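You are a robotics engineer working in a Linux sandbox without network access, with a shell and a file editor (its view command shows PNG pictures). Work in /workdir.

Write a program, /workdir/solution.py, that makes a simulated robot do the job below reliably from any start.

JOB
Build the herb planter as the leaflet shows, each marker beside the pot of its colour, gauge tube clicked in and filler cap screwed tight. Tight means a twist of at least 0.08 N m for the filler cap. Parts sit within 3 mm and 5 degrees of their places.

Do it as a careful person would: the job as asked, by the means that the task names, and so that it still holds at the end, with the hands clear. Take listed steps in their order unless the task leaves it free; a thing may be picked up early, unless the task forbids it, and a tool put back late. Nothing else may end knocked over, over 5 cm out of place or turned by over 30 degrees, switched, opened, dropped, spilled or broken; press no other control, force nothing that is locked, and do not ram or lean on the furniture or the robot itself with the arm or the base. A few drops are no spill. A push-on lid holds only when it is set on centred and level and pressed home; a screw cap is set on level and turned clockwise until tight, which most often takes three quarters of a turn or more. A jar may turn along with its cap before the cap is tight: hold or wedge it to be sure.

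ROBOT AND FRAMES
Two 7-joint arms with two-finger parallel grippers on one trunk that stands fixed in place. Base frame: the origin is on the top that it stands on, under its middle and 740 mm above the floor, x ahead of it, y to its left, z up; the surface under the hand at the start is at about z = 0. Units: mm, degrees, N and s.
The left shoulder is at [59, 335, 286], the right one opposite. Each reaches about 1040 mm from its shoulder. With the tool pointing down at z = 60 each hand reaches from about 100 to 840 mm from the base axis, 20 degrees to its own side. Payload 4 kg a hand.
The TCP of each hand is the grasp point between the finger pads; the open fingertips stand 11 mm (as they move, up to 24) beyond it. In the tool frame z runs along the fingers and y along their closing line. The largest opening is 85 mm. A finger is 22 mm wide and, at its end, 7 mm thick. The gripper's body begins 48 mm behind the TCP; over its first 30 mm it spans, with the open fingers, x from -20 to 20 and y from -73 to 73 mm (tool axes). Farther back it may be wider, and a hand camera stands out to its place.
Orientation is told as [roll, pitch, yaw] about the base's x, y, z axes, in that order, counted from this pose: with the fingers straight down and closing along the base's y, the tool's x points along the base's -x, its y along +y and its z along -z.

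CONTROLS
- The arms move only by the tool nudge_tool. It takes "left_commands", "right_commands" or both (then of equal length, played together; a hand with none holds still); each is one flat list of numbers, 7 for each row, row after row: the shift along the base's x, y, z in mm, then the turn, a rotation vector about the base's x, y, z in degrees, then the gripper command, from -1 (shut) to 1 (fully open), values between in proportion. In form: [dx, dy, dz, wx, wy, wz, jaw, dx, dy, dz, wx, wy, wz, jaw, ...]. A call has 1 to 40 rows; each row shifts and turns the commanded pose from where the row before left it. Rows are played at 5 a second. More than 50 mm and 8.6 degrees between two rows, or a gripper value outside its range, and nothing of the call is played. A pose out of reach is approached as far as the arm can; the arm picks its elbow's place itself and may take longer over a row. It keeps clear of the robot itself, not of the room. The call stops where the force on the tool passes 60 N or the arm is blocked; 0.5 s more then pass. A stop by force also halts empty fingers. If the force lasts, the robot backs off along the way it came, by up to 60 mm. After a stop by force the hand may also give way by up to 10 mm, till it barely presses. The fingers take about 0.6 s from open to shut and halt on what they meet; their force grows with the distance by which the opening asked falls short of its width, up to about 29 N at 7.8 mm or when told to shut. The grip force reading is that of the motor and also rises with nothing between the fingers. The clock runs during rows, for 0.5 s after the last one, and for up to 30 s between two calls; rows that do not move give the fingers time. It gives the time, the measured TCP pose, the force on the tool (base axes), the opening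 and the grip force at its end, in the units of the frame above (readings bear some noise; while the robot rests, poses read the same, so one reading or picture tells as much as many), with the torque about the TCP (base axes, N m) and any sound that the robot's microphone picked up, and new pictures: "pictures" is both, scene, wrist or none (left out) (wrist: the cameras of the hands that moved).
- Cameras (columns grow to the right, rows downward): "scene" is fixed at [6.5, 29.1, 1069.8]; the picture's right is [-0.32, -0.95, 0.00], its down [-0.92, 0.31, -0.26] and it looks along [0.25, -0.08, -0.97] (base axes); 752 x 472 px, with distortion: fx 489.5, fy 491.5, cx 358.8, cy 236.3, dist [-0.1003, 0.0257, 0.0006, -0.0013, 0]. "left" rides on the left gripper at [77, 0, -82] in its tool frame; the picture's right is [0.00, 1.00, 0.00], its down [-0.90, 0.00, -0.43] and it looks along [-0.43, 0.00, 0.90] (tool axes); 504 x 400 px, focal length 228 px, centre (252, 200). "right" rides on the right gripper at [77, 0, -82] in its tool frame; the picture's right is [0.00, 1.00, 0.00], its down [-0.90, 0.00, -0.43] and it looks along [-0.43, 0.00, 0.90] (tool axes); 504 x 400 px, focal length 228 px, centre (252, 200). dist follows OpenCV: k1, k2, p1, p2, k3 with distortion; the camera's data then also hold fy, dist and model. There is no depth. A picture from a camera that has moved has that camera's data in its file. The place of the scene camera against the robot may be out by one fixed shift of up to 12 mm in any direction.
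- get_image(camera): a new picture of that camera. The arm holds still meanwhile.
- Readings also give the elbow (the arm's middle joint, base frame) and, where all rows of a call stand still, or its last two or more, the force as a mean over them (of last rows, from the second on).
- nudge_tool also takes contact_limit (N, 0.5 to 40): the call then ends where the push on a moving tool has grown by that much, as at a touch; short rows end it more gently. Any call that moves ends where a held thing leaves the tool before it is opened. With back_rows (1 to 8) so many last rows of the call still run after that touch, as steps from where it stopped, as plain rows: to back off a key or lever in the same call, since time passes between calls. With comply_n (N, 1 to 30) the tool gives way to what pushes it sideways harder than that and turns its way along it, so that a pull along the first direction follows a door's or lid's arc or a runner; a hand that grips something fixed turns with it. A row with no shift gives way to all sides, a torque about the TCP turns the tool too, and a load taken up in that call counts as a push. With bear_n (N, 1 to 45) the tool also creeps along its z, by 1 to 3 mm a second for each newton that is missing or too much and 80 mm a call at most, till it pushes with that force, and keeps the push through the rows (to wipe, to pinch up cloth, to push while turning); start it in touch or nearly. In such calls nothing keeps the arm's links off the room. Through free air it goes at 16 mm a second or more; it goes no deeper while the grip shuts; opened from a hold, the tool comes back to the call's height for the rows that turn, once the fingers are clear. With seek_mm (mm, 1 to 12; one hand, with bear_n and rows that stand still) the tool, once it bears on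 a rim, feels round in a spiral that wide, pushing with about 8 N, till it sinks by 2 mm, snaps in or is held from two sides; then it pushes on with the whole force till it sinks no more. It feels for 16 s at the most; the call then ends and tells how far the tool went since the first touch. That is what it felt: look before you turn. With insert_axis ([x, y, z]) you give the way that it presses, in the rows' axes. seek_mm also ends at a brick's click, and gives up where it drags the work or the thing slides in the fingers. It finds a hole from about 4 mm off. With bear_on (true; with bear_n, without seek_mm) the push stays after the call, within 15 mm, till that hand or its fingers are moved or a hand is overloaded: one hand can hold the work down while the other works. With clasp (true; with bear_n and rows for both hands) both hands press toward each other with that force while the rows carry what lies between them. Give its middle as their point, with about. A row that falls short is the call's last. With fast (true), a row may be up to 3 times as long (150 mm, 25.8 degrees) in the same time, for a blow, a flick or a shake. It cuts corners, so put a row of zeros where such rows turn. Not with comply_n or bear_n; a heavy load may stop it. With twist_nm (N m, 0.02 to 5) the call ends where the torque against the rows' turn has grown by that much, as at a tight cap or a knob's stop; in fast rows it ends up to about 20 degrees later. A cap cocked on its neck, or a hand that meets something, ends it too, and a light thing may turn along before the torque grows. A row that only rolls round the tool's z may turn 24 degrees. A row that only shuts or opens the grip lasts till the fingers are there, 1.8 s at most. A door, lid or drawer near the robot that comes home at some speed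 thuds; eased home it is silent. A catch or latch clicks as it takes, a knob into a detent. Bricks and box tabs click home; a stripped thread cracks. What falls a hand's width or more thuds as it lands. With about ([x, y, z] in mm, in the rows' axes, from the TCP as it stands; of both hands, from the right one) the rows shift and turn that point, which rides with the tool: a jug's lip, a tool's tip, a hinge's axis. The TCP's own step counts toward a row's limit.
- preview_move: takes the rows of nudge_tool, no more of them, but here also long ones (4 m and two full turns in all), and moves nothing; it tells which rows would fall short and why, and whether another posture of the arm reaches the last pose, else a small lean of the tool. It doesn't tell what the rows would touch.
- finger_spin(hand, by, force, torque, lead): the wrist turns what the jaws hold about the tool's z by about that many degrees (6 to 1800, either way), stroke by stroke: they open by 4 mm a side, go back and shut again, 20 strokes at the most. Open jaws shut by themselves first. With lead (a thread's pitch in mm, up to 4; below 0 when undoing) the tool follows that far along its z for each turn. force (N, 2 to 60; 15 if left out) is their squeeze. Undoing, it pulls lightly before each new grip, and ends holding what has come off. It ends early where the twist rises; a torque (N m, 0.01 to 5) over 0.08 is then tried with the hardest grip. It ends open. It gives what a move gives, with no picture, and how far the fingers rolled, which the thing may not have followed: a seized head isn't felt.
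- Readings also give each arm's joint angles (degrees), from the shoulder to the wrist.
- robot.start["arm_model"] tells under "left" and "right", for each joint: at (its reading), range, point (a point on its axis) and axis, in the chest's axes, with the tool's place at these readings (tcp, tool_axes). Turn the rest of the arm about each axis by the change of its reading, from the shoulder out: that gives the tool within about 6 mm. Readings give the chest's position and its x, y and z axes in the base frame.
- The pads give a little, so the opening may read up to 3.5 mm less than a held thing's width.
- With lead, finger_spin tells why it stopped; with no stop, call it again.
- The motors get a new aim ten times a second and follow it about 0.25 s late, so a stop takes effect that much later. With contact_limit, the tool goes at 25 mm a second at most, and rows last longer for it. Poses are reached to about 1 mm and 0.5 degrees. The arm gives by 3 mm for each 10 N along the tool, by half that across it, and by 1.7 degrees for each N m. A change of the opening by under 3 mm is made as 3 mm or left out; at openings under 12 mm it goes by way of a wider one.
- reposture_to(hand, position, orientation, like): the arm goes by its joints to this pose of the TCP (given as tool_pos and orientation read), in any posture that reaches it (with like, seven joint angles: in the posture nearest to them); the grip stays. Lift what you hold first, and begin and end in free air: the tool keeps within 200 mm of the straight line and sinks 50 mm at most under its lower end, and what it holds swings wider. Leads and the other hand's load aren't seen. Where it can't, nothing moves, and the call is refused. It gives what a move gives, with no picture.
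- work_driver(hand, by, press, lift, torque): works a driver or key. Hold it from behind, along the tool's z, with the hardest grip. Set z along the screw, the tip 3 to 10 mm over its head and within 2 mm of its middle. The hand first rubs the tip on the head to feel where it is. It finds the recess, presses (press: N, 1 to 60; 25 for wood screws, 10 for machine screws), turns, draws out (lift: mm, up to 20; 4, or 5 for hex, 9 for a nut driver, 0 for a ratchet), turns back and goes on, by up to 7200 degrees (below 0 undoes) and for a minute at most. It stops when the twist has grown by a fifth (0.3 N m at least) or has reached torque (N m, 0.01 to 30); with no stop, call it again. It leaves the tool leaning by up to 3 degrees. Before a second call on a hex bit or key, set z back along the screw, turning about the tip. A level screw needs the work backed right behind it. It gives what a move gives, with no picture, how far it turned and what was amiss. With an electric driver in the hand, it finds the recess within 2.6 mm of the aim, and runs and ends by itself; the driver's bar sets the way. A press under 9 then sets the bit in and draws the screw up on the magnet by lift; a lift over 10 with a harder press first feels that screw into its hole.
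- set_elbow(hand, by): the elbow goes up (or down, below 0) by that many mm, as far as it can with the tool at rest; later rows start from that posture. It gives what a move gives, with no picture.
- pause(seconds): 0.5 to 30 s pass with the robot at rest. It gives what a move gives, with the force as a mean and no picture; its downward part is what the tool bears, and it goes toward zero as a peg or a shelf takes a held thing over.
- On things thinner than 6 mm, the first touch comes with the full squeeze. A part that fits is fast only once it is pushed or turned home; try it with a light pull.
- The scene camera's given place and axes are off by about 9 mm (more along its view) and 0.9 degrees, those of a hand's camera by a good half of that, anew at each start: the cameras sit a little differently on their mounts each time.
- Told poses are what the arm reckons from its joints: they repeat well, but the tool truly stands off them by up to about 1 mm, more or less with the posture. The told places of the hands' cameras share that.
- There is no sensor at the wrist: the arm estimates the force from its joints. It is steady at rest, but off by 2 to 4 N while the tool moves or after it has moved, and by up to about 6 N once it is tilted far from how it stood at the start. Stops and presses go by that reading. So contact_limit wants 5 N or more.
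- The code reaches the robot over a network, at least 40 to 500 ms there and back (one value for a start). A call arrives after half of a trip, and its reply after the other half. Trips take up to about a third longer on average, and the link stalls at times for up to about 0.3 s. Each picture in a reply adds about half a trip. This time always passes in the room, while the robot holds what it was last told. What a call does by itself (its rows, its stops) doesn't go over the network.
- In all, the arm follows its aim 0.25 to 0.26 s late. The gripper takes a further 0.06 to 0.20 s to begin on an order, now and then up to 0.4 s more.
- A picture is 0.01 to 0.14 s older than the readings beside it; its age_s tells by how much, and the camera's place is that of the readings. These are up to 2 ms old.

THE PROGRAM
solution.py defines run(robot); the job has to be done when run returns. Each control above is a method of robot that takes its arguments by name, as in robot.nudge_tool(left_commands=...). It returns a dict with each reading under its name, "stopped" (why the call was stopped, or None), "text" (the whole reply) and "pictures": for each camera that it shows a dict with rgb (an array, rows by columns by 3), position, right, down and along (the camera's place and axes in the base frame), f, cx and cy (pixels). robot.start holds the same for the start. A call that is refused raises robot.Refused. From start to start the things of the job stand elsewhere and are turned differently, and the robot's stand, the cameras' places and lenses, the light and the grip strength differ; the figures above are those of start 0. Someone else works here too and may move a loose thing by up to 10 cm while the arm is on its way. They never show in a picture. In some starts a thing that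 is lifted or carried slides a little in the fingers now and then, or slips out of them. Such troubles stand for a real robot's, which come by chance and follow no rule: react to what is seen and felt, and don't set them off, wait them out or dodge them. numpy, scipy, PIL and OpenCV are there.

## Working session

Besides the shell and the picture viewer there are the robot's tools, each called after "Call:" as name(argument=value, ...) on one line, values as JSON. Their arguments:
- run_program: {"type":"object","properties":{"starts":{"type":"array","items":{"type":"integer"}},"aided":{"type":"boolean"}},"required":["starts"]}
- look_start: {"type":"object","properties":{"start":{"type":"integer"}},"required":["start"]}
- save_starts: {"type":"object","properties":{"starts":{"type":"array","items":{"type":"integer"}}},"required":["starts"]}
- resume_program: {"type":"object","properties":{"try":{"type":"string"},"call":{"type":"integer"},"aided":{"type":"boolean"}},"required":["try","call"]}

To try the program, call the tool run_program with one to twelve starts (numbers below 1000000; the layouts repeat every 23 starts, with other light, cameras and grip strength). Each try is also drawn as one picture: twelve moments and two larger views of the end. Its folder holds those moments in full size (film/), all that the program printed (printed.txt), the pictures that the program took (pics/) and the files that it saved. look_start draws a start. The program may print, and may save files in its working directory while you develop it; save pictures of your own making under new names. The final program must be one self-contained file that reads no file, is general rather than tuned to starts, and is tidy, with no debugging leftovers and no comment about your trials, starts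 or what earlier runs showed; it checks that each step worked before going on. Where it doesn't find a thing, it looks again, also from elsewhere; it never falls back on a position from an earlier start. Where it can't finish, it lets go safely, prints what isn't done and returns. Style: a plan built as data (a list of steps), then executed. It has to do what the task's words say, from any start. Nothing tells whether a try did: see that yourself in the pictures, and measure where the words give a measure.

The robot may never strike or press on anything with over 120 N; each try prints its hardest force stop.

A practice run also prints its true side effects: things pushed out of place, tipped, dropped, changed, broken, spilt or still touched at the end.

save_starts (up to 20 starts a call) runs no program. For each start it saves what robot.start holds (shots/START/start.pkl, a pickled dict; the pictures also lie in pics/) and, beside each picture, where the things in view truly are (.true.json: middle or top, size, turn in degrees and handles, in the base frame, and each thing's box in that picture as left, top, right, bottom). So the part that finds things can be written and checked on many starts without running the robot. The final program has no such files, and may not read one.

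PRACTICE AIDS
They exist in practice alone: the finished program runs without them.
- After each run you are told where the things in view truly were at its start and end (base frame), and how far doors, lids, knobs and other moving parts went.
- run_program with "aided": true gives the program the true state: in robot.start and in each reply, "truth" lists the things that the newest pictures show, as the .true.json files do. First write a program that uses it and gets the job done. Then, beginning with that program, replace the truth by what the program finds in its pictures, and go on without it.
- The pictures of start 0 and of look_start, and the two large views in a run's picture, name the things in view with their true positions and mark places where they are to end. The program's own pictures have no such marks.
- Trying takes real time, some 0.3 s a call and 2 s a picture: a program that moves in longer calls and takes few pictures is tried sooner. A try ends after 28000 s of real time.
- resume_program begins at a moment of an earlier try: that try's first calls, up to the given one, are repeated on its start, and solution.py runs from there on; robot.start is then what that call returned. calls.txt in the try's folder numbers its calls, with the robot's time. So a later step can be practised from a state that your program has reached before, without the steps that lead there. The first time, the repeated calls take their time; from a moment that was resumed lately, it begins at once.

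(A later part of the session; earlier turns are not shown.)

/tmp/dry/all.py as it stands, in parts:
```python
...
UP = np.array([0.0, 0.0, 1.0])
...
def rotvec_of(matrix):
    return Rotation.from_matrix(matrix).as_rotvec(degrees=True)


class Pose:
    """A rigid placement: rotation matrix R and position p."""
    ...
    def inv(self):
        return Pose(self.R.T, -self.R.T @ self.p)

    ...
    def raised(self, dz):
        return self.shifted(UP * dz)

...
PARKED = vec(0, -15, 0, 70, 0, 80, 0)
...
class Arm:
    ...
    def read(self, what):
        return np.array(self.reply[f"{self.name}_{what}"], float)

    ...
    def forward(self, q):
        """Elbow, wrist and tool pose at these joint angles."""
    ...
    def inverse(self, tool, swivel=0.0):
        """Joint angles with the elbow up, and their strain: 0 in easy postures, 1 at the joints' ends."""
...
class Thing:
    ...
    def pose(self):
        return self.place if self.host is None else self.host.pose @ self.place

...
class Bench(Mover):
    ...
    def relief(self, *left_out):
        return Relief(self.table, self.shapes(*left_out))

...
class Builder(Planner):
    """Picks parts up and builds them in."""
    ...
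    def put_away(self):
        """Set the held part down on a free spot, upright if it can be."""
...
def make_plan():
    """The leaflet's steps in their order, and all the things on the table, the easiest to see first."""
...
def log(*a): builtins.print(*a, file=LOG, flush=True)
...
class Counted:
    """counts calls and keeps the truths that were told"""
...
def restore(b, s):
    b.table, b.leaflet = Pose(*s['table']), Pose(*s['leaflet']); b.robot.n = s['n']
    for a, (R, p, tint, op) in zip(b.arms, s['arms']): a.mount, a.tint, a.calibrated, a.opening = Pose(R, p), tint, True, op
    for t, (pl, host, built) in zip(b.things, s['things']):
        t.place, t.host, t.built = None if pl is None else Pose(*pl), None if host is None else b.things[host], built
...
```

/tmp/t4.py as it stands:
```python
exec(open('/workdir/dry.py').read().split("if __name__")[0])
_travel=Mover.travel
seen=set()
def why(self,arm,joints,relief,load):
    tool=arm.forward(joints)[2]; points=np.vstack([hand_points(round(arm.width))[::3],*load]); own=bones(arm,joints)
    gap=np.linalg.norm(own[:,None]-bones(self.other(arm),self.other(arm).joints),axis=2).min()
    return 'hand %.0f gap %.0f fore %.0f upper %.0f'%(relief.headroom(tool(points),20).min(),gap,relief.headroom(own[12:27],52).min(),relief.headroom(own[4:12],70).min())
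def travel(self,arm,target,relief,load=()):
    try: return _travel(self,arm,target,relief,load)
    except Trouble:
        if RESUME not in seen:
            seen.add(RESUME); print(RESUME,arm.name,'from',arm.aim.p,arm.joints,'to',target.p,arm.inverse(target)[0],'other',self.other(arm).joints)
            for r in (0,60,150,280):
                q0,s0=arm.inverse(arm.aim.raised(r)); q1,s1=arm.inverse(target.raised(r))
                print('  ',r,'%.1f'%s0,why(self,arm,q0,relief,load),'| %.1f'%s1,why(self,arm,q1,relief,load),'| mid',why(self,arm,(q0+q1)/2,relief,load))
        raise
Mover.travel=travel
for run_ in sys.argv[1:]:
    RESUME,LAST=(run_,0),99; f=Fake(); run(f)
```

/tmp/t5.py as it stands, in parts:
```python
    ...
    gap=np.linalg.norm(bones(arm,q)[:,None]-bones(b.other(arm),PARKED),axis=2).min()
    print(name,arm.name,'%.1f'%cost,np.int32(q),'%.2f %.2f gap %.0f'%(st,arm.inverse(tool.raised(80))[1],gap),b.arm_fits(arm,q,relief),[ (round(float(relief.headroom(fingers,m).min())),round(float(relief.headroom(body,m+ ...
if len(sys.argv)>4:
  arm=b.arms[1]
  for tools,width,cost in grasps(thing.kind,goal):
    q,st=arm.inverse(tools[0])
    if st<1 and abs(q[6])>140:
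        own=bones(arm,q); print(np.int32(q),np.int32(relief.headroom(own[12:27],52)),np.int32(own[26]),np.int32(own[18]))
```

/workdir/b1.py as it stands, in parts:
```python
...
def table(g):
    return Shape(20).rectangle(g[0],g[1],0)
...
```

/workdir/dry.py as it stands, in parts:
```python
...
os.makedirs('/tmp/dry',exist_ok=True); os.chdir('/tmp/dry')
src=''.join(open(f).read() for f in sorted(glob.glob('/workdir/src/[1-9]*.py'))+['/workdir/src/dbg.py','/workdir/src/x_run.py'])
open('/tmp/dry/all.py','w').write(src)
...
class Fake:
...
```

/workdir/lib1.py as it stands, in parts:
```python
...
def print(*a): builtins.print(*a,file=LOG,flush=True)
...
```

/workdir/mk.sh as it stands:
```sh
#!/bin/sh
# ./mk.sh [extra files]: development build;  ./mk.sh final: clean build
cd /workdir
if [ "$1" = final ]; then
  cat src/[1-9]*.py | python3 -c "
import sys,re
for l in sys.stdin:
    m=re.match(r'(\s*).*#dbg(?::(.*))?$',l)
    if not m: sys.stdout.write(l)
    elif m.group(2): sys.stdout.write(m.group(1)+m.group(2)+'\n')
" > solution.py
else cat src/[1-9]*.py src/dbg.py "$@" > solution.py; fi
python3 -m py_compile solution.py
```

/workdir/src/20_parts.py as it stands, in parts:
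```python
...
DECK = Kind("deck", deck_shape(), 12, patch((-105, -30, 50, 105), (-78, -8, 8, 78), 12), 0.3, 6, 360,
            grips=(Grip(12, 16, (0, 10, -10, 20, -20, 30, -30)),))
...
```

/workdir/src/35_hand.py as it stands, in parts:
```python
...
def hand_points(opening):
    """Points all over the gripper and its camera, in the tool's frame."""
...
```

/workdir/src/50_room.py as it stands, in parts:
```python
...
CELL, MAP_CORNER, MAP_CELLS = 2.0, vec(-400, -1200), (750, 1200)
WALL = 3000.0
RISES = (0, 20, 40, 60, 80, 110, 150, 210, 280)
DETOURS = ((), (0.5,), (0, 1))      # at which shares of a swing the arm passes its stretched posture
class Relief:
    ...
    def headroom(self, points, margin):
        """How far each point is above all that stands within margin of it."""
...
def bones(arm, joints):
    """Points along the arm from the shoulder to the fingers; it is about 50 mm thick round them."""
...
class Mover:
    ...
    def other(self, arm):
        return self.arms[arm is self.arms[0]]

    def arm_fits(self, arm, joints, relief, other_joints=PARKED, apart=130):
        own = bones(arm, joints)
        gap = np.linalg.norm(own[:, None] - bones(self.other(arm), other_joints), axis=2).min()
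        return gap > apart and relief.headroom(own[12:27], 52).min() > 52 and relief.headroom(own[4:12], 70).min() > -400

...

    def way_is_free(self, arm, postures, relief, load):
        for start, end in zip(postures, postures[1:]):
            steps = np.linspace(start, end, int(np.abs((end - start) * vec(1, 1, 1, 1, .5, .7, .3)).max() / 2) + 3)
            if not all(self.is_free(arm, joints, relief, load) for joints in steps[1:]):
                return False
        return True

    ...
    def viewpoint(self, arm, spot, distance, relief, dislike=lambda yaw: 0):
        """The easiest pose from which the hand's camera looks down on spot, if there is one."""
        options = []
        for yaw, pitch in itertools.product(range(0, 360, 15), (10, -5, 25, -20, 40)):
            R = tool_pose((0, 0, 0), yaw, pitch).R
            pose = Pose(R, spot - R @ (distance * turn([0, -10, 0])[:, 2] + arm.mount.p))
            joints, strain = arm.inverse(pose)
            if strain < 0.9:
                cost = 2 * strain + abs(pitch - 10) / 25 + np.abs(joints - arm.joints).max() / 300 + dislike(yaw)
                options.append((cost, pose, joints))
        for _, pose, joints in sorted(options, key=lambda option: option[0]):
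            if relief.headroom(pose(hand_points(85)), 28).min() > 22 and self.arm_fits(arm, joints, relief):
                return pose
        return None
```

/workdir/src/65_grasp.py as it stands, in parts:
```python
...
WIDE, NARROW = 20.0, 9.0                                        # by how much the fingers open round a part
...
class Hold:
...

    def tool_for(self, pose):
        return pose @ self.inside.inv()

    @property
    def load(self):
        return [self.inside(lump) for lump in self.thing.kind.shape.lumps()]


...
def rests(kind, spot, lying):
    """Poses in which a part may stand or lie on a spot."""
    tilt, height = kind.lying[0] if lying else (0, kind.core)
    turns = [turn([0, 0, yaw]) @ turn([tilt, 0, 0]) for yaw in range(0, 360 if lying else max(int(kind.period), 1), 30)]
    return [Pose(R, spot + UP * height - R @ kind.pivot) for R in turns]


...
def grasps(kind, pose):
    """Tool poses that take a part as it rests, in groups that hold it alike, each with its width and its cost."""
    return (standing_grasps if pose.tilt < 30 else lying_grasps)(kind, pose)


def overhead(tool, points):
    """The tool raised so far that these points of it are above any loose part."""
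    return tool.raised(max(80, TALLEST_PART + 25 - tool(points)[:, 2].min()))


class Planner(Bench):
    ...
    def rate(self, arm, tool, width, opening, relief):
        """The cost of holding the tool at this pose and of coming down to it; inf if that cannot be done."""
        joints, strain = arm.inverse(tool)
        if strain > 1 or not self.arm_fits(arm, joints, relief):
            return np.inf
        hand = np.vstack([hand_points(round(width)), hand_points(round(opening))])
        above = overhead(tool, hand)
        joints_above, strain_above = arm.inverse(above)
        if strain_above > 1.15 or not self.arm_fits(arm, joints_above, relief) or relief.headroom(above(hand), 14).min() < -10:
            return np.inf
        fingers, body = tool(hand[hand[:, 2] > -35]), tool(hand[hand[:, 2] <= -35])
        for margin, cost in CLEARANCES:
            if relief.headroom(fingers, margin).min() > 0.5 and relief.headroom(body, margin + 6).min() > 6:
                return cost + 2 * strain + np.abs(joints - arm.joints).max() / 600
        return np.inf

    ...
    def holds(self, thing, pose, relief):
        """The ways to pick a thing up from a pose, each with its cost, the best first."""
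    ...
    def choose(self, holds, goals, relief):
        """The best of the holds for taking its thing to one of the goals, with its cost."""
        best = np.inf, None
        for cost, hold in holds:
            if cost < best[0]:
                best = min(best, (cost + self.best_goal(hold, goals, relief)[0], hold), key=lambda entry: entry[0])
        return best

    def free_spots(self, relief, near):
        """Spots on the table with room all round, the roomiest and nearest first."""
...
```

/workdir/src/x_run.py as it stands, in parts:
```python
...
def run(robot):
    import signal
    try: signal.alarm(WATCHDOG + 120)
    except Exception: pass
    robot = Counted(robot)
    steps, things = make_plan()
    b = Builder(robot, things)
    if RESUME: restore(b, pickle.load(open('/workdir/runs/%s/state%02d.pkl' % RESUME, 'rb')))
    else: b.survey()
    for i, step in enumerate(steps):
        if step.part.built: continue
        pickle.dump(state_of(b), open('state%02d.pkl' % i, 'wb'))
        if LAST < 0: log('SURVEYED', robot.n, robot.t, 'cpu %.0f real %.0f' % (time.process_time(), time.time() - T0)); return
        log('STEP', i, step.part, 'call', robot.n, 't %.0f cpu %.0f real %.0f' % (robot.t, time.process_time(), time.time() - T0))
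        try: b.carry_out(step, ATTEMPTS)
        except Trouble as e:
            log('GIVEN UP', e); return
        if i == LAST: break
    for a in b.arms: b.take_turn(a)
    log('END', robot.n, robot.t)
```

```bash
cd /workdir && python3 - <<'E'
s=open('/tmp/t5.py').read()
s=s[:s.index('if len(sys.argv)>4')]+'''if len(sys.argv)>4:
  arm=b.arms[1]
  for tools,width,cost in grasps(thing.kind,goal):
    q,st=arm.inverse(tools[0])
    if st<1 and abs(q[6])>135 and q[2]>0:
        hand=np.vstack([hand_points(round(width)),hand_points(round(width+9))]); ab=overhead(tools[0],hand); qa,sa=arm.inverse(ab)
        own=bones(arm,qa); print(np.int32(q),np.int32(qa),sa,ab.p,np.linalg.norm(own[:,None]-bones(b.other(arm),PARKED),axis=2).min(),relief.headroom(own[12:27],52).min(),relief.headroom(ab(hand),14).min())
'''
open('/tmp/t5.py','w').write(s)
E
timeout 200 python3 /tmp/t5.py 015_start2 16 0 x | head -20
```

```text
green marker [454.  124.9   0. ] [ 156.4 -261.3   50.1] 96.53676625830991
[ -59   56   49   67  -41   72 -157] [-98  49 -40  60  30  79 159] 0.8752414420948204 [ 156.4 -261.3  194.2] 98.4459032796881 178.11569654059872 -154.3740351823834
[ -59   57   49   66  -41   73 -157] [-97  49 -40  59  30  80 159] 0.8547604352494792 [ 156.9 -265.3  194.2] 96.17476324276157 178.115696684684 -154.37403503829825
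[ -58   56   49   68  -41   72 -157] [ -60   51   49   61  -36   81 -161] 0.893189940345013 [ 156.  -257.3  194.2] 100.82463320194236 178.1156963965135 -154.37403532646857
[ -54   51   50   82  -46   57 -150] [ -54   44   49   75  -38   65 -156] 0.8325099454601969 [ 156.1 -258.5  195.7] 106.4907755200865 177.836384300666 -129.87808151590536
[ -54   51   50   81  -46   57 -150] [ -55   45   49   74  -38   65 -156] 0.831761895434623 [ 156.6 -262.5  195.7] 103.88712942066473 177.83638444475116 -129.8780813718202
[ -53   50   50   82  -46   56 -149] [ -54   44   49   76  -37   64 -156] 0.8332681811369411 [ 155.7 -254.6  195.7] 109.17891226089833 177.83638415658095 -129.87808165999053
[ -59   56   49   67  -41   73 -157] [-98  49 -40  59  30  80 159] 0.8700052658544706 [ 156.4 -261.3  198.2] 97.23984876548921 182.11569654059866 -150.3740351823834
[ -59   56   49   65  -41   73 -157] [-97  49 -40  58  30  80 159] 0.8566819310061646 [ 156.9 -265.3  198.2] 94.93986201897881 182.1156966846837 -150.37403503829825
[ -58   56   49   68  -41   72 -157] [-98  48 -40  61  29  79 159] 0.8901985055524392 [ 156.  -257.3  198.2] 99.64737314996178 182.1156963965136 -150.37403532646857
[ -54   51   50   80  -45   59 -151] [ -55   45   49   74  -37   67 -157] 0.8303976400974534 [ 156.2 -258.8  199.6] 104.51578082486455 182.06217144847642 -126.13483685229727
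[ -55   51   49   79  -45   59 -151] [ -55   45   49   73  -37   67 -157] 0.8296904610908911 [ 156.6 -262.8  199.6] 101.91310367377687 182.0621715925617 -126.1348367082121
[ -54   50   50   81  -45   58 -151] [ -55   44   49   74  -37   66 -157] 0.831114238632631 [ 155.7 -254.8  199.6] 107.20455299305246 182.06217130439137 -126.13483699638243
[ -50   48   52   92  -54   46 -141] [ -50   40   51   86  -41   52 -151] 0.8542647756687017 [ 155.9 -256.4  200.4] 112.88065601209838 178.46135744064816 55.56981873843736
[ -50   48   52   91  -54   46 -141] [ -51   40   51   85  -41   53 -152] 0.853085131050112 [ 156.3 -260.3  200.4] 110.05391110626113 178.46135758473326 53.870225225039775
[ -50   47   52   93  -55   45 -140] [ -50   39   51   87  -41   52 -151] 0.8554632503715283 [ 155.4 -252.4  200.4] 115.77660235841498 178.46135729656288 54.47104516058124
```

```bash
cd /workdir && python3 - <<'E'
p='src/50_room.py'; s=open(p).read()
a=s.index("    def arm_fits("); b=s.index("    def way_is_free(")
s=s[:a]+'''    def leeway(self, arm, joints, relief, other_joints=PARKED):
        """How much nearer the arm might come to the other one; below 0 where it meets that or anything else."""
        own = bones(arm, joints)
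        if relief.headroom(own[12:27], 52).min() < 52 or relief.headroom(own[4:12], 70).min() < -400:
            return -1.0
        return np.linalg.norm(own[:, None] - bones(self.other(arm), other_joints), axis=2).min() - ARMS_APART

    def is_free(self, arm, joints, relief, load=()):
        tool = arm.forward(joints)[2]
        points = np.vstack([hand_points(round(arm.width))[::3], *load])
        return relief.headroom(tool(points), 14).min() > 15 and self.leeway(arm, joints, relief, self.other(arm).joints) > 0

'''+s[b:]
s=s.replace("WALL = 3000.0\n","WALL, ARMS_APART = 3000.0, 110.0\n")
s=s.replace("and self.arm_fits(arm, joints, relief):","and self.leeway(arm, joints, relief) > 25:")
open(p,'w').write(s)
p='src/65_grasp.py'; s=open(p).read()
s=s.replace("if strain > 1 or not self.arm_fits(arm, joints, relief):","if strain > 1:")
s=s.replace('''        if strain_above > 1.15 or not self.arm_fits(arm, joints_above, relief) or relief.headroom(above(hand), 14).min() < -10:
            return np.inf
''','''        leeway = min(self.leeway(arm, joints, relief), self.leeway(arm, joints_above, relief))
        if strain_above > 1.15 or leeway < 2 or relief.headroom(above(hand), 14).min() < -10:
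            return np.inf
''')
s=s.replace("return cost + 2 * strain + np.abs(joints - arm.joints).max() / 600","return cost + 2 * strain + max(0, 1 - leeway / 30) + np.abs(joints - arm.joints).max() / 600")
open(p,'w').write(s)
E
sed -i 's/b.arm_fits(arm,q,relief)/b.leeway(arm,q,relief)>0/' /tmp/t5.py; grep -n arm_fits src/[1-9]*.py /tmp/t4.py
timeout 200 python3 /tmp/t5.py 015_start2 16 | grep -v inf | head; timeout 500 python3 dry.py 015_start2 015_start4 | head -20; tail -12 /tmp/dry/015_start4.txt | cut -c1-200
```

```text
green marker [454.  124.9   0. ] [ 156.4 -261.3   50.1] 96.53676625830991
goal left 1.4 [ -50   48   52   92  -54   46 -141] 0.87 0.85 gap 151 True [(8, 27), (-12, 27), (-19, 27)] 5.9
goal left 1.6 [ -50   47   52   93  -55   45 -140] 0.87 0.86 gap 154 True [(-3, 27), (-3, 27), (-12, 27)] 8.8
015_start2 20s sim 867 strain 0.9 END 374 867.0434377182763 0.5 0.7 1.8 0.7 1.2 inf 2.1 1.0 inf 2.0 0.2 2.8 0.7 1.9 2.1 1.6 0.8 0.1 7.5 3.5 1.8 1.4
015_start4 18s sim 738 strain 1.2 GIVEN UP no grasp takes the yellow marker to its place 1.1 0.5 0.0 1.7 0.7 2.4 1.7 inf 2.5 0.3 3.1 0.1 2.0 0.5 0.1 0.8 0.8 4.2 1.8 inf inf inf inf
     STEP 18 yellow marker  TROUBLE no grasp takes the yellow marker to its place
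     STEP 18 yellow marker  TROUBLE no grasp takes the yellow marker to its place
     STEP 18 yellow marker  TROUBLE no grasp takes the yellow marker to its place
     STEP 18 yellow marker  TROUBLE no grasp takes the yellow marker to its place
    open T 0.50
    check support 0.70 judge 0.70 [0. 0. 0. 0. 0. 0.] felt [-0.  0.  0.  0.  0.  0.]
STEP 18 yellow marker call 307 t 738 cpu 37 real 36
   direct cost inf
  TROUBLE no grasp takes the yellow marker to its place
   direct cost inf
  TROUBLE no grasp takes the yellow marker to its place
   direct cost inf
  TROUBLE no grasp takes the yellow marker to its place
   direct cost inf
  TROUBLE no grasp takes the yellow marker to its place
GIVEN UP no grasp takes the yellow marker to its place
```

```bash
cd /workdir && cat > /tmp/t7.py <<'E'
exec(open('/workdir/dry.py').read().split("if __name__")[0])
run_,n=sys.argv[1],int(sys.argv[2])
f=Fake(); robot=Counted(f)
steps,things=make_plan(); b=Builder(robot,things)
restore(b,pickle.load(open('/workdir/runs/%s/state00.pkl'%run_,'rb')))
for st in steps[:n]:
    t=st.part
    if t.kind is DECK: t.place=st.host.pose@st.seat
    else: t.host,t.place=st.host,st.seat
step=steps[n]; thing=step.part; relief=b.relief(thing); goal=step.host.pose@step.seat
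print(thing,thing.pose.p,thing.pose.R.round(2)*100,thing.pose.tilt)
H=b.holds(thing,thing.pose,relief)
for c,h in H[:10]: print('%.1f'%c,h.arm.name,h.width,h.opening,h.inside.p,rotvec_of(h.inside.R),'lean when standing %.0f'%(180-h.tool_for(Pose()).tilt))
spots=b.free_spots(relief,thing.pose.p); print(np.array(spots))
for rest in rests(thing.kind,spots[0],True)[:12]:
    h=H[0][1]; tool=h.tool_for(rest); hand=hand_points(round(h.width))
    print(rest.yaw,b.choose(H,[rest],relief)[0],tool(hand)[:,2].min(),len(b.holds(thing,rest,relief)))
E
timeout 200 python3 /tmp/t7.py 015_start4 18 | head -50; ls runs/015_start4/pics | wc -l; ls runs/015_start4 | head -30
```

```text
yellow marker [490.8   7.    3.3] [[-21. -32.  93.]
 [ 94.  21.  28.]
 [-28.  93.  25.]] 75.2621672169857
7.9 left 11 20.0 [19.3  0.  22.4] [-65.6 -88.5  50.6] lean when standing 75
9.1 right 11 20.0 [19.3  0.  22.4] [-65.6 -88.5  50.6] lean when standing 75
[[333.7  23.2  -0. ]
 [333.7 113.2  -0. ]
 [243.7  23.2  -0. ]
 [333.7 203.2  -0. ]
 [243.7 113.2  -0. ]
 [573.7 293.2  -0. ]
 [393.7 293.2  -0. ]
 [243.7 203.2  -0. ]
 [303.7 293.2  -0. ]
 [153.7 113.2  -0. ]
 [153.7 203.2  -0. ]
 [213.7 293.2  -0. ]]
0.0 inf -7.964879810458353 73
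29.999999999999996 inf -7.964879810458353 71
59.99999999999999 inf -7.964879810458353 88
90.0 inf -7.964879810458353 104
119.99999999999999 inf -7.964879810458353 85
150.0 inf -7.964879810458353 76
180.0 inf -7.964879810458353 60
-149.99999999999997 inf -7.964879810458353 69
-120.00000000000001 inf -7.964879810458353 89
-90.00000000000001 inf -7.964879810458353 100
-59.99999999999999 inf -7.964879810458353 77
-30.00000000000003 inf -7.964879810458353 74
62
calls.txt
film
film.png
log.txt
meta.jsonl
ov001_survey.jpg
ov002_survey.jpg
ov003_survey.jpg
ov004_survey.jpg
ov005_survey.jpg
ov006_survey.jpg
ov007_survey.jpg
ov008_survey.jpg
ov009_survey.jpg
ov010_survey.jpg
ov011_survey.jpg
ov012_survey.jpg
ov013_survey.jpg
ov014_survey.jpg
ov015_survey.jpg
ov016_survey.jpg
ov017_survey.jpg
pics
printed.txt
solution.py
state00.pkl
```

```bash
cd /workdir && python3 - <<'E'
p='src/65_grasp.py'; s=open(p).read()
s=s.replace('''    def tool_for(self, pose):
        return pose @ self.inside.inv()
''','''    def tool_for(self, pose):
        """The tool's pose that gives the thing this one; over a lying thing the fingertips keep off the table."""
        tool = pose @ self.inside.inv()
        return tool.raised(max(0, 1.5 - tool(hand_points(round(self.width)))[:, 2].min())) if pose.tilt > 30 else tool
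''')
open(p,'w').write(s)
E
(timeout 560 python3 dry.py 015_start4 014_start0 015_start1 015_start3 015_start5 015_start6 > /tmp/d1.txt &  timeout 560 python3 dry.py 015_start7 015_start8 015_start9 015_start10 015_start11 015_start2 > /tmp/d2.txt; wait); cat /tmp/d1.txt /tmp/d2.txt | head -40
```

```text
015_start4 20s sim 738 strain 1.2 GIVEN UP no grasp takes the yellow marker to its place 1.1 0.5 0.0 1.7 0.7 2.4 1.7 inf 2.5 0.3 3.1 0.1 2.0 0.5 0.1 0.8 0.8 4.2 1.8 inf inf inf inf
     STEP 18 yellow marker  TROUBLE no grasp takes the yellow marker to its place
     STEP 18 yellow marker  TROUBLE no grasp takes the yellow marker to its place
     STEP 18 yellow marker  TROUBLE no grasp takes the yellow marker to its place
     STEP 18 yellow marker  TROUBLE no grasp takes the yellow marker to its place
014_start0 17s sim 827 strain 1.1 END 367 826.8399196341427 1.1 0.7 0.7 1.2 0.7 0.9 3.0 1.7 inf 2.5 0.1 3.0 0.8 2.0 0.5 0.1 0.8 0.5 1.5 1.5 1.5 1.3
     STEP 3 wick  TROUBLE the left arm has no free way
015_start1 21s sim 861 strain 1.1 END 348 861.4438272459965 1.1 0.7 1.9 1.6 0.4 inf 1.5 1.9 inf 2.5 0.5 2.7 0.7 2.0 0.9 0.5 0.5 0.7 1.7 2.2 0.9 4.1
015_start3 16s sim 798 strain 0.9 END 333 798.2329612265701 0.8 0.7 0.7 0.7 0.6 1.5 1.7 inf 2.6 0.1 3.1 0.9 2.1 0.1 0.7 0.5 1.2 1.6 1.5 1.9 2.7
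015_start5 20s sim 827 strain 0.9 END 374 826.7154454040506 1.1 0.7 0.7 1.6 0.7 2.6 1.7 inf 2.8 0.4 2.7 0.8 2.3 0.1 1.0 0.5 0.9 1.6 2.0 1.9 2.7
015_start6 20s sim 814 strain 0.9 END 332 813.681755304942 1.1 0.0 1.6 0.9 1.6 1.8 1.9 inf 2.4 0.3 2.8 0.2 1.9 0.7 0.4 0.1 0.8 1.9 2.9 1.5 1.4
015_start7 19s sim 824 strain 0.6 END 366 824.2026885174264 1.3 1.1 0.7 1.2 0.7 1.3 1.7 inf 2.7 0.2 3.1 0.8 3.7 0.2 0.5 0.8 0.8 1.7 2.1 2.8 1.0
015_start8 17s sim 789 strain 0.9 END 364 789.2618364037749 1.1 1.1 1.1 0.7 1.6 1.7 1.7 inf 2.3 0.5 3.1 0.5 2.7 0.1 0.8 2.0 0.8 2.2 1.7 3.1 0.7
015_start9 18s sim 818 strain 0.8 END 335 817.6493487392459 1.9 0.5 1.6 2.0 0.5 3.1 1.7 inf 1.7 0.1 2.7 0.9 2.1 1.1 0.2 1.1 0.1 1.6 1.9 1.8 1.3
015_start10 17s sim 893 strain 1.1 END 346 892.6233863736367 1.5 0.1 1.2 1.4 0.8 3.0 1.3 inf 2.8 0.2 4.2 1.0 4.1 0.1 0.5 1.2 1.1 1.6 1.5 2.6 4.2
015_start11 18s sim 824 strain 0.8 END 334 824.2655864301331 1.1 0.7 0.5 1.6 0.9 1.0 1.7 inf 2.5 0.1 4.0 0.3 3.8 0.7 0.4 0.8 0.8 1.6 1.9 1.5 1.4
015_start2 23s sim 867 strain 0.9 END 374 867.0433806676239 0.5 0.7 1.8 0.7 1.2 inf 2.1 1.0 inf 2.0 0.2 2.8 0.7 1.9 2.1 1.6 0.8 0.1 7.5 3.5 1.8 1.4
```

```bash
cd /workdir && timeout 200 python3 /tmp/t7.py 015_start4 18 | tail -13; grep -n "no free way" -B8 /tmp/dry/014_start0.txt | cut -c1-200 | head -30
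```

```text
 [213.7 293.2  -0. ]]
0.0 inf 1.5 73
29.999999999999996 inf 1.5 71
59.99999999999999 inf 1.5 88
90.0 inf 1.5 104
119.99999999999999 inf 1.5 85
150.0 inf 1.5 76
180.0 inf 1.5 60
-149.99999999999997 inf 1.5 69
-120.00000000000001 inf 1.5 89
-90.00000000000001 inf 1.5 100
-59.99999999999999 inf 1.5 77
-30.00000000000003 inf 1.5 74
49-    lowered [0. 0. 0.] left 0.0 off [ 0.  0.  0. -0.  0. -0.] F [0. 0. 0.]
50-    open T 0.00
51-    check support 0.70 judge 0.70 [0. 0. 0. 0. 0. 0.] felt [ 0.  0. -0. -0. -0. -0.]
52-STEP 3 wick call 96 t 98 cpu 22 real 21
53-   direct cost 1.20
54-   left at [ 121.6 -226.3    1.5] lean 12 opening 32.0 [-76.9  50.7   0.   77.9  14.3  55.   68.3]
55-    refit wick 1 support 0.70 moved [0. 0. 0. 0. 0. 0.] z 1.5
56-    judge 0.70
57:  TROUBLE the left arm has no free way
```

```bash
cd /workdir && python3 - <<'E'
p='src/65_grasp.py'; s=open(p).read()
s=s.replace('''        return tool.raised(max(0, 1.5 - tool(hand_points(round(self.width)))[:, 2].min())) if pose.tilt > 30 else tool
''','''        lowest = min(tool(hand_points(round(self.width + gap)))[:, 2].min() for gap in (0, NARROW))
        return tool.raised(max(0, 1.2 - lowest) * (pose.tilt > 30))
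''')
s=s.replace("max(0, 1 - leeway / 30)","max(0, 2.5 - leeway / 16)")
open(p,'w').write(s)
E
(timeout 560 python3 dry.py 015_start4  > /tmp/d1.txt &  timeout 560 python3 dry.py 014_start0 015_start2 > /tmp/d2.txt; wait); cat /tmp/d1.txt /tmp/d2.txt | head -40; grep -A22 "STEP 18" /tmp/dry/015_start4.txt | cut -c1-150;  grep -A22 "STEP 3" /tmp/dry/014_start0.txt | cut -c1-150 | head
```

```text
015_start4 57s sim 885 strain 1.2 END 365 885.4423477534236 1.1 0.5 0.0 1.7 0.7 2.4 1.7 inf 2.5 0.3 3.1 0.1 2.0 0.5 0.1 0.8 0.8 4.2 1.8 inf inf 1.5 1.5
014_start0 19s sim 821 strain 1.1 END 365 821.4698510606746 1.1 0.7 0.7 1.2 0.9 3.0 1.7 inf 2.5 0.1 3.0 0.8 2.0 0.5 0.1 0.8 0.5 1.5 1.5 1.5 1.3
015_start2 21s sim 869 strain 0.9 END 374 869.0904798725591 1.1 0.8 1.8 0.7 1.2 inf 2.1 1.0 inf 2.0 0.7 2.7 0.7 1.9 2.1 1.6 0.8 0.1 8.9 3.5 1.8 1.4
STEP 18 yellow marker call 307 t 738 cpu 20 real 19
   direct cost inf
   stopover cost 13.21 [573.7 247.3   6.7] yaw 180 tilt 94
   left at [490.8   7.    3.3] lean 0 opening 20.0 [ -35.2   50.4    0.    83.7   -0.    45.9 -127.8]
    refit yellow marker 1 support 0.70 moved [0. 0. 0. 0. 0. 0.] z 3.3
    judge 0.70
    refit yellow marker 2 support 0.70 moved [0. 0. 0. 0. 0. 0.] z 3.3
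    share 0.70
    shut on 11.0 left 0.0 [ 0.  0.  0.  0. -0.  0.]
    in hand support 0.70 shift in tool [ 0.  0. -0.] [ 0. -0. -0.]
    goal cost 0.32 rise 7 [   3.9   58.6    0.    69.4   18.4   71.4 -101.2]
    held 0.70 / 0.70 width 11.0 [0. 0. 0. 0. 0. 0.]
    set down, left 0.0
    open T 0.50
   direct cost inf
   stopover cost 3.86 [573.7 203.2  -0. ] yaw 150 tilt 0
   left at [573.7 247.3   6.7] lean 50 opening 49.6 [  22.4   62.5    0.    82.    49.2   69.3 -145. ]
    refit yellow marker 1 support 0.70 moved [0. 0. 0. 0. 0. 0.] z 6.7
    judge 0.70
    refit yellow marker 2 support 0.70 moved [0. 0. 0. 0. 0. 0.] z 6.7
    share 0.70
    shut on 29.6 left 0.0 [ 0.  0.  0. -0. -0.  0.]
    in hand support 0.70 shift in tool [0. 0. 0.] [ 0.  0. -0.]
STEP 3 wick call 96 t 98 cpu 2 real 2
   direct cost 1.26
   left at [ 121.6 -226.3    1.5] lean 12 opening 32.0 [-77.8  45.5   0.   90.1  16.1  39.  110.8]
    refit wick 1 support 0.70 moved [0. 0. 0. 0. 0. 0.] z 1.5
    judge 0.70
    refit wick 2 support 0.70 moved [0. 0. 0. 0. 0. 0.] z 1.5
    share 0.70
    shut on 12.0 left 0.0 [ 0.  0.  0.  0. -0. -0.]
    in hand support 0.70 shift in tool [0. 0. 0.] [-0.  0.  0.]
    goal cost 0.08 rise 18 [-63.   45.9   0.   88.5  15.7  40.1 111.5]
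```

```bash
cd /workdir && python3 - <<'E'
p='src/x_run.py'; s=open(p).read()
s=s.replace('''            log('GIVEN UP', e); return
''','''            log('GIVEN UP', e)
            if step.part.kind is DECK: return
            try:
                if b.hold: b.put_away()
            except Trouble as e: log('STUCK', e); return
''')
open(p,'w').write(s)
E
echo 'RESUME, LAST = None, 99' > /tmp/o.py; ./mk.sh src/x_run.py /tmp/o.py
```

```text
(no output)
```

Call:
run_program(starts=[0,1,2,4,5,7], aided=true)

```text
start 0: the program ran to its end; ended at 663 s after 225 calls; force stops 0; side effects: hp deck is still touched; hp cap is still touched; picture: runs/017_start0/film.png
truly, at the start (base frame, mm): planter tank middle [305.0, -188.0, 30.0], turned -90.0 degrees; planter deck middle [197.0, -535.0, 16.0], turned 8.0 degrees; wick middle [453.0, -386.0, 23.0], turned -138.0 degrees; green herb pot middle [358.0, -13.0, 36.0], turned -30.0 degrees; clear dome middle [221.0, 182.0, 29.0], turned 4.0 degrees; green marker middle [445.0, 70.0, 28.0], turned -3.0 degrees; wick middle [122.0, -226.0, 23.0], turned -168.0 degrees; purple herb pot middle [136.0, 125.0, 36.0], turned -27.0 degrees; clear dome middle [380.0, 299.0, 29.0], turned 30.0 degrees; purple marker middle [467.0, 209.0, 33.0], turned -90.0 degrees; wick middle [364.0, -363.0, 23.0], turned -104.0 degrees; yellow herb pot middle [112.0, -72.0, 36.0], turned -11.0 degrees; clear dome middle [554.0, 161.0, 29.0], turned 1.0 degrees; yellow marker middle [449.0, -41.0, 28.0], turned -2.0 degrees; wick middle [563.0, -534.0, 23.0], turned 101.0 degrees; orange herb pot middle [358.0, 115.0, 36.0], turned -37.0 degrees
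truly, at the end (base frame, mm): planter tank middle [306.0, -189.0, 30.0], turned -90.0 degrees; planter deck middle [288.0, 28.0, 217.0], turned 136.0 degrees; wick middle [346.0, -119.0, 27.0], turned -93.0 degrees; clear dome middle [221.0, 182.0, 29.0], turned 4.0 degrees; green marker middle [445.0, 70.0, 28.0], turned -3.0 degrees; wick middle [266.0, -199.0, 27.0], turned -153.0 degrees; purple herb pot middle [136.0, 125.0, 36.0], turned -27.0 degrees; clear dome middle [380.0, 299.0, 29.0], turned 30.0 degrees; purple marker middle [467.0, 209.0, 33.0], turned -90.0 degrees; wick middle [346.0, -199.0, 27.0], turned -104.0 degrees; yellow herb pot middle [112.0, -72.0, 36.0], turned -11.0 degrees; clear dome middle [554.0, 161.0, 29.0], turned 1.0 degrees; yellow marker middle [449.0, -41.0, 28.0], turned -2.0 degrees; wick middle [266.0, -119.0, 27.0], turned 86.0 degrees; orange herb pot middle [358.0, 115.0, 36.0], turned -37.0 degrees; clear dome middle [204.0, 21.0, 29.0], turned 53.0 degrees

start 1: the program ran to its end; ended at 666 s after 247 calls; force stops 0; side effects: hp deck is still touched; hp cap is still touched; picture: runs/017_start1/film.png
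truly, at the start (base frame, mm): planter tank middle [264.0, -223.0, 30.0], turned -30.0 degrees; planter deck middle [189.0, -540.0, 16.0], turned 54.0 degrees; wick middle [592.0, -495.0, 23.0], turned 147.0 degrees; green herb pot middle [372.0, -9.0, 36.0], turned -87.0 degrees; clear dome middle [173.0, -43.0, 29.0], turned 91.0 degrees; green marker middle [504.0, 132.0, 32.0], turned 33.0 degrees; wick middle [412.0, -496.0, 23.0], turned 142.0 degrees; purple herb pot middle [159.0, 100.0, 36.0], turned -102.0 degrees; clear dome middle [225.0, 302.0, 29.0], turned 156.0 degrees; purple marker middle [675.0, 138.0, 28.0], turned 121.0 degrees; wick middle [421.0, -562.0, 23.0], turned 32.0 degrees; yellow herb pot middle [274.0, 27.0, 36.0], turned -137.0 degrees; clear dome middle [362.0, 265.0, 29.0], turned -159.0 degrees; yellow marker middle [480.0, 13.0, 28.0], turned -138.0 degrees; wick middle [583.0, -457.0, 23.0], turned -173.0 degrees; orange herb pot middle [383.0, 123.0, 36.0], turned -62.0 degrees
truly, at the end (base frame, mm): planter tank middle [266.0, -222.0, 30.0], turned -29.0 degrees; planter deck middle [343.0, -378.0, 60.0], turned -63.0 degrees; wick middle [294.0, -191.0, 27.0], turned -107.0 degrees; green herb pot middle [372.0, -10.0, 36.0], turned -87.0 degrees; clear dome middle [173.0, -43.0, 29.0], turned 91.0 degrees; green marker middle [504.0, 132.0, 32.0], turned 33.0 degrees; wick middle [224.0, -153.0, 27.0], turned -52.0 degrees; purple herb pot middle [159.0, 100.0, 36.0], turned -102.0 degrees; clear dome middle [225.0, 302.0, 29.0], turned 156.0 degrees; purple marker middle [675.0, 138.0, 28.0], turned 121.0 degrees; wick middle [421.0, -562.0, 23.0], turned 32.0 degrees; yellow herb pot middle [274.0, 27.0, 36.0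], turned -137.0 degrees; clear dome middle [362.0, 265.0, 29.0], turned -159.0 degrees; yellow marker middle [480.0, 13.0, 28.0], turned -138.0 degrees; wick middle [256.0, -262.0, 27.0], turned -97.0 degrees; orange herb pot middle [383.0, 123.0, 36.0], turned -62.0 degrees

start 2: the program ran to its end; ended at 512 s after 214 calls; force stops 0; side effects: hp deck is still touched; hp cap is still touched; picture: runs/017_start2/film.png
truly, at the start (base frame, mm): planter tank middle [225.0, -218.0, 30.0], turned 97.0 degrees; planter deck middle [183.0, -527.0, 16.0], turned 96.0 degrees; wick middle [373.0, -431.0, 23.0], turned 52.0 degrees; green herb pot middle [353.0, -31.0, 36.0], turned -114.0 degrees; clear dome middle [103.0, 98.0, 29.0], turned -88.0 degrees; green marker middle [453.0, 125.0, 28.0], turned 31.0 degrees; wick middle [491.0, -243.0, 23.0], turned -113.0 degrees; purple herb pot middle [244.0, 106.0, 36.0], turned 78.0 degrees; clear dome middle [260.0, 295.0, 29.0], turned 170.0 degrees; purple marker middle [613.0, 126.0, 28.0], turned 17.0 degrees; wick middle [331.0, -498.0, 23.0], turned 98.0 degrees; yellow herb pot middle [180.0, -5.0, 36.0], turned 70.0 degrees; clear dome middle [454.0, -54.0, 29.0], turned 95.0 degrees; yellow marker middle [513.0, -42.0, 28.0], turned -82.0 degrees; wick middle [356.0, -151.0, 23.0], turned 6.0 degrees; orange herb pot middle [350.0, 63.0, 36.0], turned -123.0 degrees
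truly, at the end (base frame, mm): planter tank middle [226.0, -218.0, 30.0], turned 96.0 degrees; planter deck middle [180.0, -113.0, 113.0], turned -43.0 degrees; green herb pot middle [353.0, -31.0, 36.0], turned -114.0 degrees; clear dome middle [103.0, 98.0, 29.0], turned -88.0 degrees; green marker middle [453.0, 125.0, 28.0], turned 31.0 degrees; wick middle [274.0, -283.0, 27.0], turned -137.0 degrees; purple herb pot middle [244.0, 106.0, 36.0], turned 78.0 degrees; clear dome middle [260.0, 295.0, 29.0], turned 170.0 degrees; purple marker middle [613.0, 126.0, 28.0], turned 17.0 degrees; yellow herb pot middle [180.0, -5.0, 36.0], turned 70.0 degrees; clear dome middle [454.0, -54.0, 29.0], turned 95.0 degrees; yellow marker middle [513.0, -42.0, 28.0], turned -82.0 degrees; wick middle [336.0, 203.0, 23.0], turned 142.0 degrees; orange herb pot middle [350.0, 63.0, 36.0], turned -123.0 degrees; clear dome middle [566.0, 183.0, 29.0], turned -107.0 degrees; orange marker middle [535.0, 56.0, 28.0], turned -150.0 degrees

start 4: the program ran to its end; ended at 625 s after 217 calls; force stops 3, the hardest at 71 N; side effects: hp deck is still touched; hp cap is still touched; picture: runs/017_start4/film.png
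truly, at the start (base frame, mm): planter tank middle [286.0, -201.0, 30.0], turned -97.0 degrees; planter deck middle [250.0, -532.0, 16.0], turned -118.0 degrees; wick middle [456.0, -60.0, 23.0], turned 132.0 degrees; green herb pot middle [397.0, -12.0, 36.0], turned -90.0 degrees; clear dome middle [132.0, 145.0, 29.0], turned -130.0 degrees; green marker middle [560.0, 88.0, 28.0], turned -126.0 degrees; wick middle [440.0, -107.0, 23.0], turned 106.0 degrees; purple herb pot middle [153.0, 55.0, 36.0], turned -152.0 degrees; clear dome middle [201.0, 247.0, 29.0], turned 56.0 degrees; purple marker middle [538.0, 157.0, 28.0], turned -133.0 degrees; wick middle [437.0, -341.0, 23.0], turned -38.0 degrees; yellow herb pot middle [289.0, -11.0, 36.0], turned -78.0 degrees; clear dome middle [308.0, 213.0, 29.0], turned -39.0 degrees; yellow marker middle [517.0, 14.0, 10.0], turned -78.0 degrees; wick middle [546.0, -469.0, 23.0], turned -132.0 degrees; orange herb pot middle [297.0, 78.0, 36.0], turned -77.0 degrees
truly, at the end (base frame, mm): planter tank middle [303.0, -197.0, 30.0], turned -93.0 degrees; planter deck middle [122.0, -205.0, 54.0], turned 131.0 degrees; wick middle [456.0, -60.0, 23.0], turned 132.0 degrees; green herb pot middle [397.0, -12.0, 36.0], turned -90.0 degrees; green marker middle [560.0, 88.0, 28.0], turned -126.0 degrees; wick middle [440.0, -107.0, 23.0], turned 106.0 degrees; purple herb pot middle [153.0, 55.0, 36.0], turned -152.0 degrees; clear dome middle [201.0, 247.0, 29.0], turned 56.0 degrees; purple marker middle [538.0, 157.0, 28.0], turned -133.0 degrees; yellow herb pot middle [289.0, -11.0, 36.0], turned -78.0 degrees; clear dome middle [308.0, 213.0, 29.0], turned -39.0 degrees; yellow marker middle [517.0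, 14.0, 10.0], turned -78.0 degrees; orange herb pot middle [297.0, 78.0, 36.0], turned -77.0 degrees; clear dome middle [404.0, 273.0, 29.0], turned 116.0 degrees; orange marker middle [622.0, 141.0, 28.0], turned 52.0 degrees; level float middle [343.0, -277.0, 45.0], turned -71.0 degrees

start 5: the program ran to its end; ended at 582 s after 222 calls; force stops 1, the hardest at 70 N; side effects: none; picture: runs/017_start5/film.png
truly, at the start (base frame, mm): planter tank middle [262.0, -190.0, 30.0], turned -107.0 degrees; planter deck middle [262.0, -545.0, 16.0], turned -108.0 degrees; wick middle [551.0, -435.0, 23.0], turned -152.0 degrees; green herb pot middle [363.0, 43.0, 36.0], turned -26.0 degrees; clear dome middle [71.0, 140.0, 29.0], turned 18.0 degrees; green marker middle [475.0, 135.0, 33.0], turned -90.0 degrees; wick middle [333.0, -352.0, 23.0], turned 29.0 degrees; purple herb pot middle [201.0, 119.0, 36.0], turned -59.0 degrees; clear dome middle [280.0, 320.0, 29.0], turned 110.0 degrees; purple marker middle [543.0, 120.0, 28.0], turned 136.0 degrees; wick middle [506.0, -331.0, 23.0], turned 101.0 degrees; yellow herb pot middle [131.0, -1.0, 36.0], turned 167.0 degrees; clear dome middle [364.0, 267.0, 29.0], turned 172.0 degrees; yellow marker middle [447.0, 24.0, 28.0], turned -1.0 degrees; wick middle [441.0, -608.0, 23.0], turned 92.0 degrees; orange herb pot middle [288.0, 189.0, 36.0], turned 89.0 degrees
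truly, at the end (base frame, mm): planter tank middle [262.0, -192.0, 30.0], turned -107.0 degrees; planter deck middle [113.0, -191.0, 55.0], turned 154.0 degrees; wick middle [243.0, -114.0, 27.0], turned -63.0 degrees; green herb pot middle [363.0, 43.0, 36.0], turned -26.0 degrees; clear dome middle [71.0, 140.0, 29.0], turned 18.0 degrees; green marker middle [475.0, 135.0, 33.0], turned -90.0 degrees; wick middle [297.0, -213.0, 27.0], turned 58.0 degrees; purple herb pot middle [201.0, 119.0, 36.0], turned -59.0 degrees; clear dome middle [280.0, 320.0, 29.0], turned 110.0 degrees; purple marker middle [543.0, 120.0, 28.0], turned 136.0 degrees; wick middle [320.0, -136.0, 27.0], turned 100.0 degrees; yellow herb pot middle [131.0, -1.0, 36.0], turned 167.0 degrees; clear dome middle [364.0, 267.0, 29.0], turned 172.0 degrees; yellow marker middle [447.0, 24.0, 28.0], turned -1.0 degrees; wick middle [220.0, -190.0, 27.0], turned 76.0 degrees; orange herb pot middle [288.0, 189.0, 36.0], turned 89.0 degrees

start 7: the program ran to its end; ended at 706 s after 232 calls; force stops 0; side effects: hp deck is still touched; hp cap is still touched; picture: runs/017_start7/film.png
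truly, at the start (base frame, mm): planter tank middle [286.0, -195.0, 30.0], turned -93.0 degrees; planter deck middle [200.0, -535.0, 16.0], turned 93.0 degrees; wick middle [453.0, -324.0, 23.0], turned 72.0 degrees; green herb pot middle [339.0, -15.0, 36.0], turned 179.0 degrees; clear dome middle [263.0, 347.0, 29.0], turned -67.0 degrees; green marker middle [492.0, 44.0, 28.0], turned -32.0 degrees; wick middle [258.0, -374.0, 23.0], turned -94.0 degrees; purple herb pot middle [252.0, 13.0, 36.0], turned -98.0 degrees; clear dome middle [109.0, 144.0, 29.0], turned -56.0 degrees; purple marker middle [341.0, 86.0, 28.0], turned 82.0 degrees; wick middle [379.0, -352.0, 23.0], turned 67.0 degrees; yellow herb pot middle [87.0, -78.0, 36.0], turned -69.0 degrees; clear dome middle [227.0, 193.0, 29.0], turned 88.0 degrees; yellow marker middle [421.0, -101.0, 28.0], turned -89.0 degrees; wick middle [581.0, -479.0, 23.0], turned -102.0 degrees; orange herb pot middle [262.0, 113.0, 36.0], turned -96.0 degrees
truly, at the end (base frame, mm): planter tank middle [286.0, -195.0, 30.0], turned -93.0 degrees; planter deck middle [290.0, 31.0, 230.0], turned 132.0 degrees; wick middle [325.0, -208.0, 27.0], turned 68.0 degrees; green herb pot middle [339.0, -15.0, 36.0], turned 179.0 degrees; clear dome middle [263.0, 347.0, 29.0], turned -67.0 degrees; green marker middle [492.0, 44.0, 28.0], turned -32.0 degrees; wick middle [330.0, -128.0, 27.0], turned -29.0 degrees; purple herb pot middle [252.0, 13.0, 36.0], turned -98.0 degrees; clear dome middle [109.0, 144.0, 29.0], turned -56.0 degrees; purple marker middle [341.0, 86.0, 28.0], turned 82.0 degrees; wick middle [250.0, -123.0, 27.0], turned 109.0 degrees; yellow herb pot middle [87.0, -78.0, 36.0], turned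 -69.0 degrees; clear dome middle [227.0, 193.0, 29.0], turned 88.0 degrees; yellow marker middle [421.0, -101.0, 28.0], turned -89.0 degrees; orange herb pot middle [262.0, 113.0, 36.0], turned -96.0 degrees; clear dome middle [434.0, 347.0, 29.0], turned 27.0 degrees
```

```bash
cd /workdir; sed -n '/^STEP 6/,$p' runs/017_start0/log.txt | cut -c1-260 | head -70
```

```text
STEP 6 filler cap call 154 t 427 cpu 66 real 634
   direct cost 1.73
   left at [ 444.9 -121.4    0.6] lean 0 opening 60.6 [-49.5  54.8   0.   72.7   0.   52.5  49.5]
    refit filler cap 1 support 0.75 moved [ 0.7 -1.2 -1.3  0.   0.   0. ] z -0.7
    judge 0.71
    refit filler cap 2 support 0.68 moved [-0.1  0.1 -0.3  0.   0.  -0. ] z -1.0
    share 0.58
    shut on 40.4 left -0.9 [ 0.8  1.1  1.6  0.   0.1 -0.1]
    in hand support 0.53 shift in tool [-1.  -0.4 -1.6] [-0.  -0.1  0.1]
    goal cost 0.15 rise 17 [-70.9  54.8   0.   59.3  -0.1  66.  115.8]
    held 0.70 / 0.71 width 40.4 [-0.6  0.  -0.5 -0.   0.4  0. ]
    refit deck 1 support 0.73 moved [ 0.1  0.6 -1.9  0.   0.  -0. ] z 51.6
    held 0.62 / 0.62 width 40.4 [ 0.1 -0.   0.2  0.  -0.3 -0. ]
    refit deck 2 support 0.72 moved [-0.3  0.4  1.4  0.  -0.   0.1] z 52.9
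      [168 nudge_tool t=462] stopped in row 6 (left hand): TOUCH
    lowered [0. 0. 0.] left 4.8 off [-0.5 -0.3 -4.8 -0.   0.1  0.1] F [1.1 0.6 1.3]
    stroke 240 of 240 total 240 [ 265.3 -266.4   92.7] [ -53.1   62.7   47.    58.1  -42.3   74.2 -101.9] T 0.23 [-3.1 -0.5  6.6]
    open T 0.22
  TROUBLE the left arm fell short
    goal cost 0.39 rise 17 [-70.9  54.9   0.   59.1  -0.   65.9  25.8]
    held 0.30 / 0.49 width 40.8 [-2.3 -0.   3.9 -0.   7.8  0. ]
    SLID
    refit deck 1 support 0.11 moved [-0.  -1.  -0.4 -0.   0.  -0.2] z 52.5
  TROUBLE the deck was not found
   gather deck 
   gather deck 
   gather deck 
   gather deck 0.17 [438.7 155.9   1. ] 46 0 | 0.13 [272.7 386.1   0.2] -60 0
   gather deck 0.15 [ 695.  -349.    -0.6] -12 0 | 0.12 [339.4 215.6   2. ] -4 0
  TROUBLE there is no room to set the filler cap down
  TROUBLE there is no room to set the filler cap down
GIVEN UP there is no room to set the filler cap down
STUCK there is no room to set the filler cap down
```

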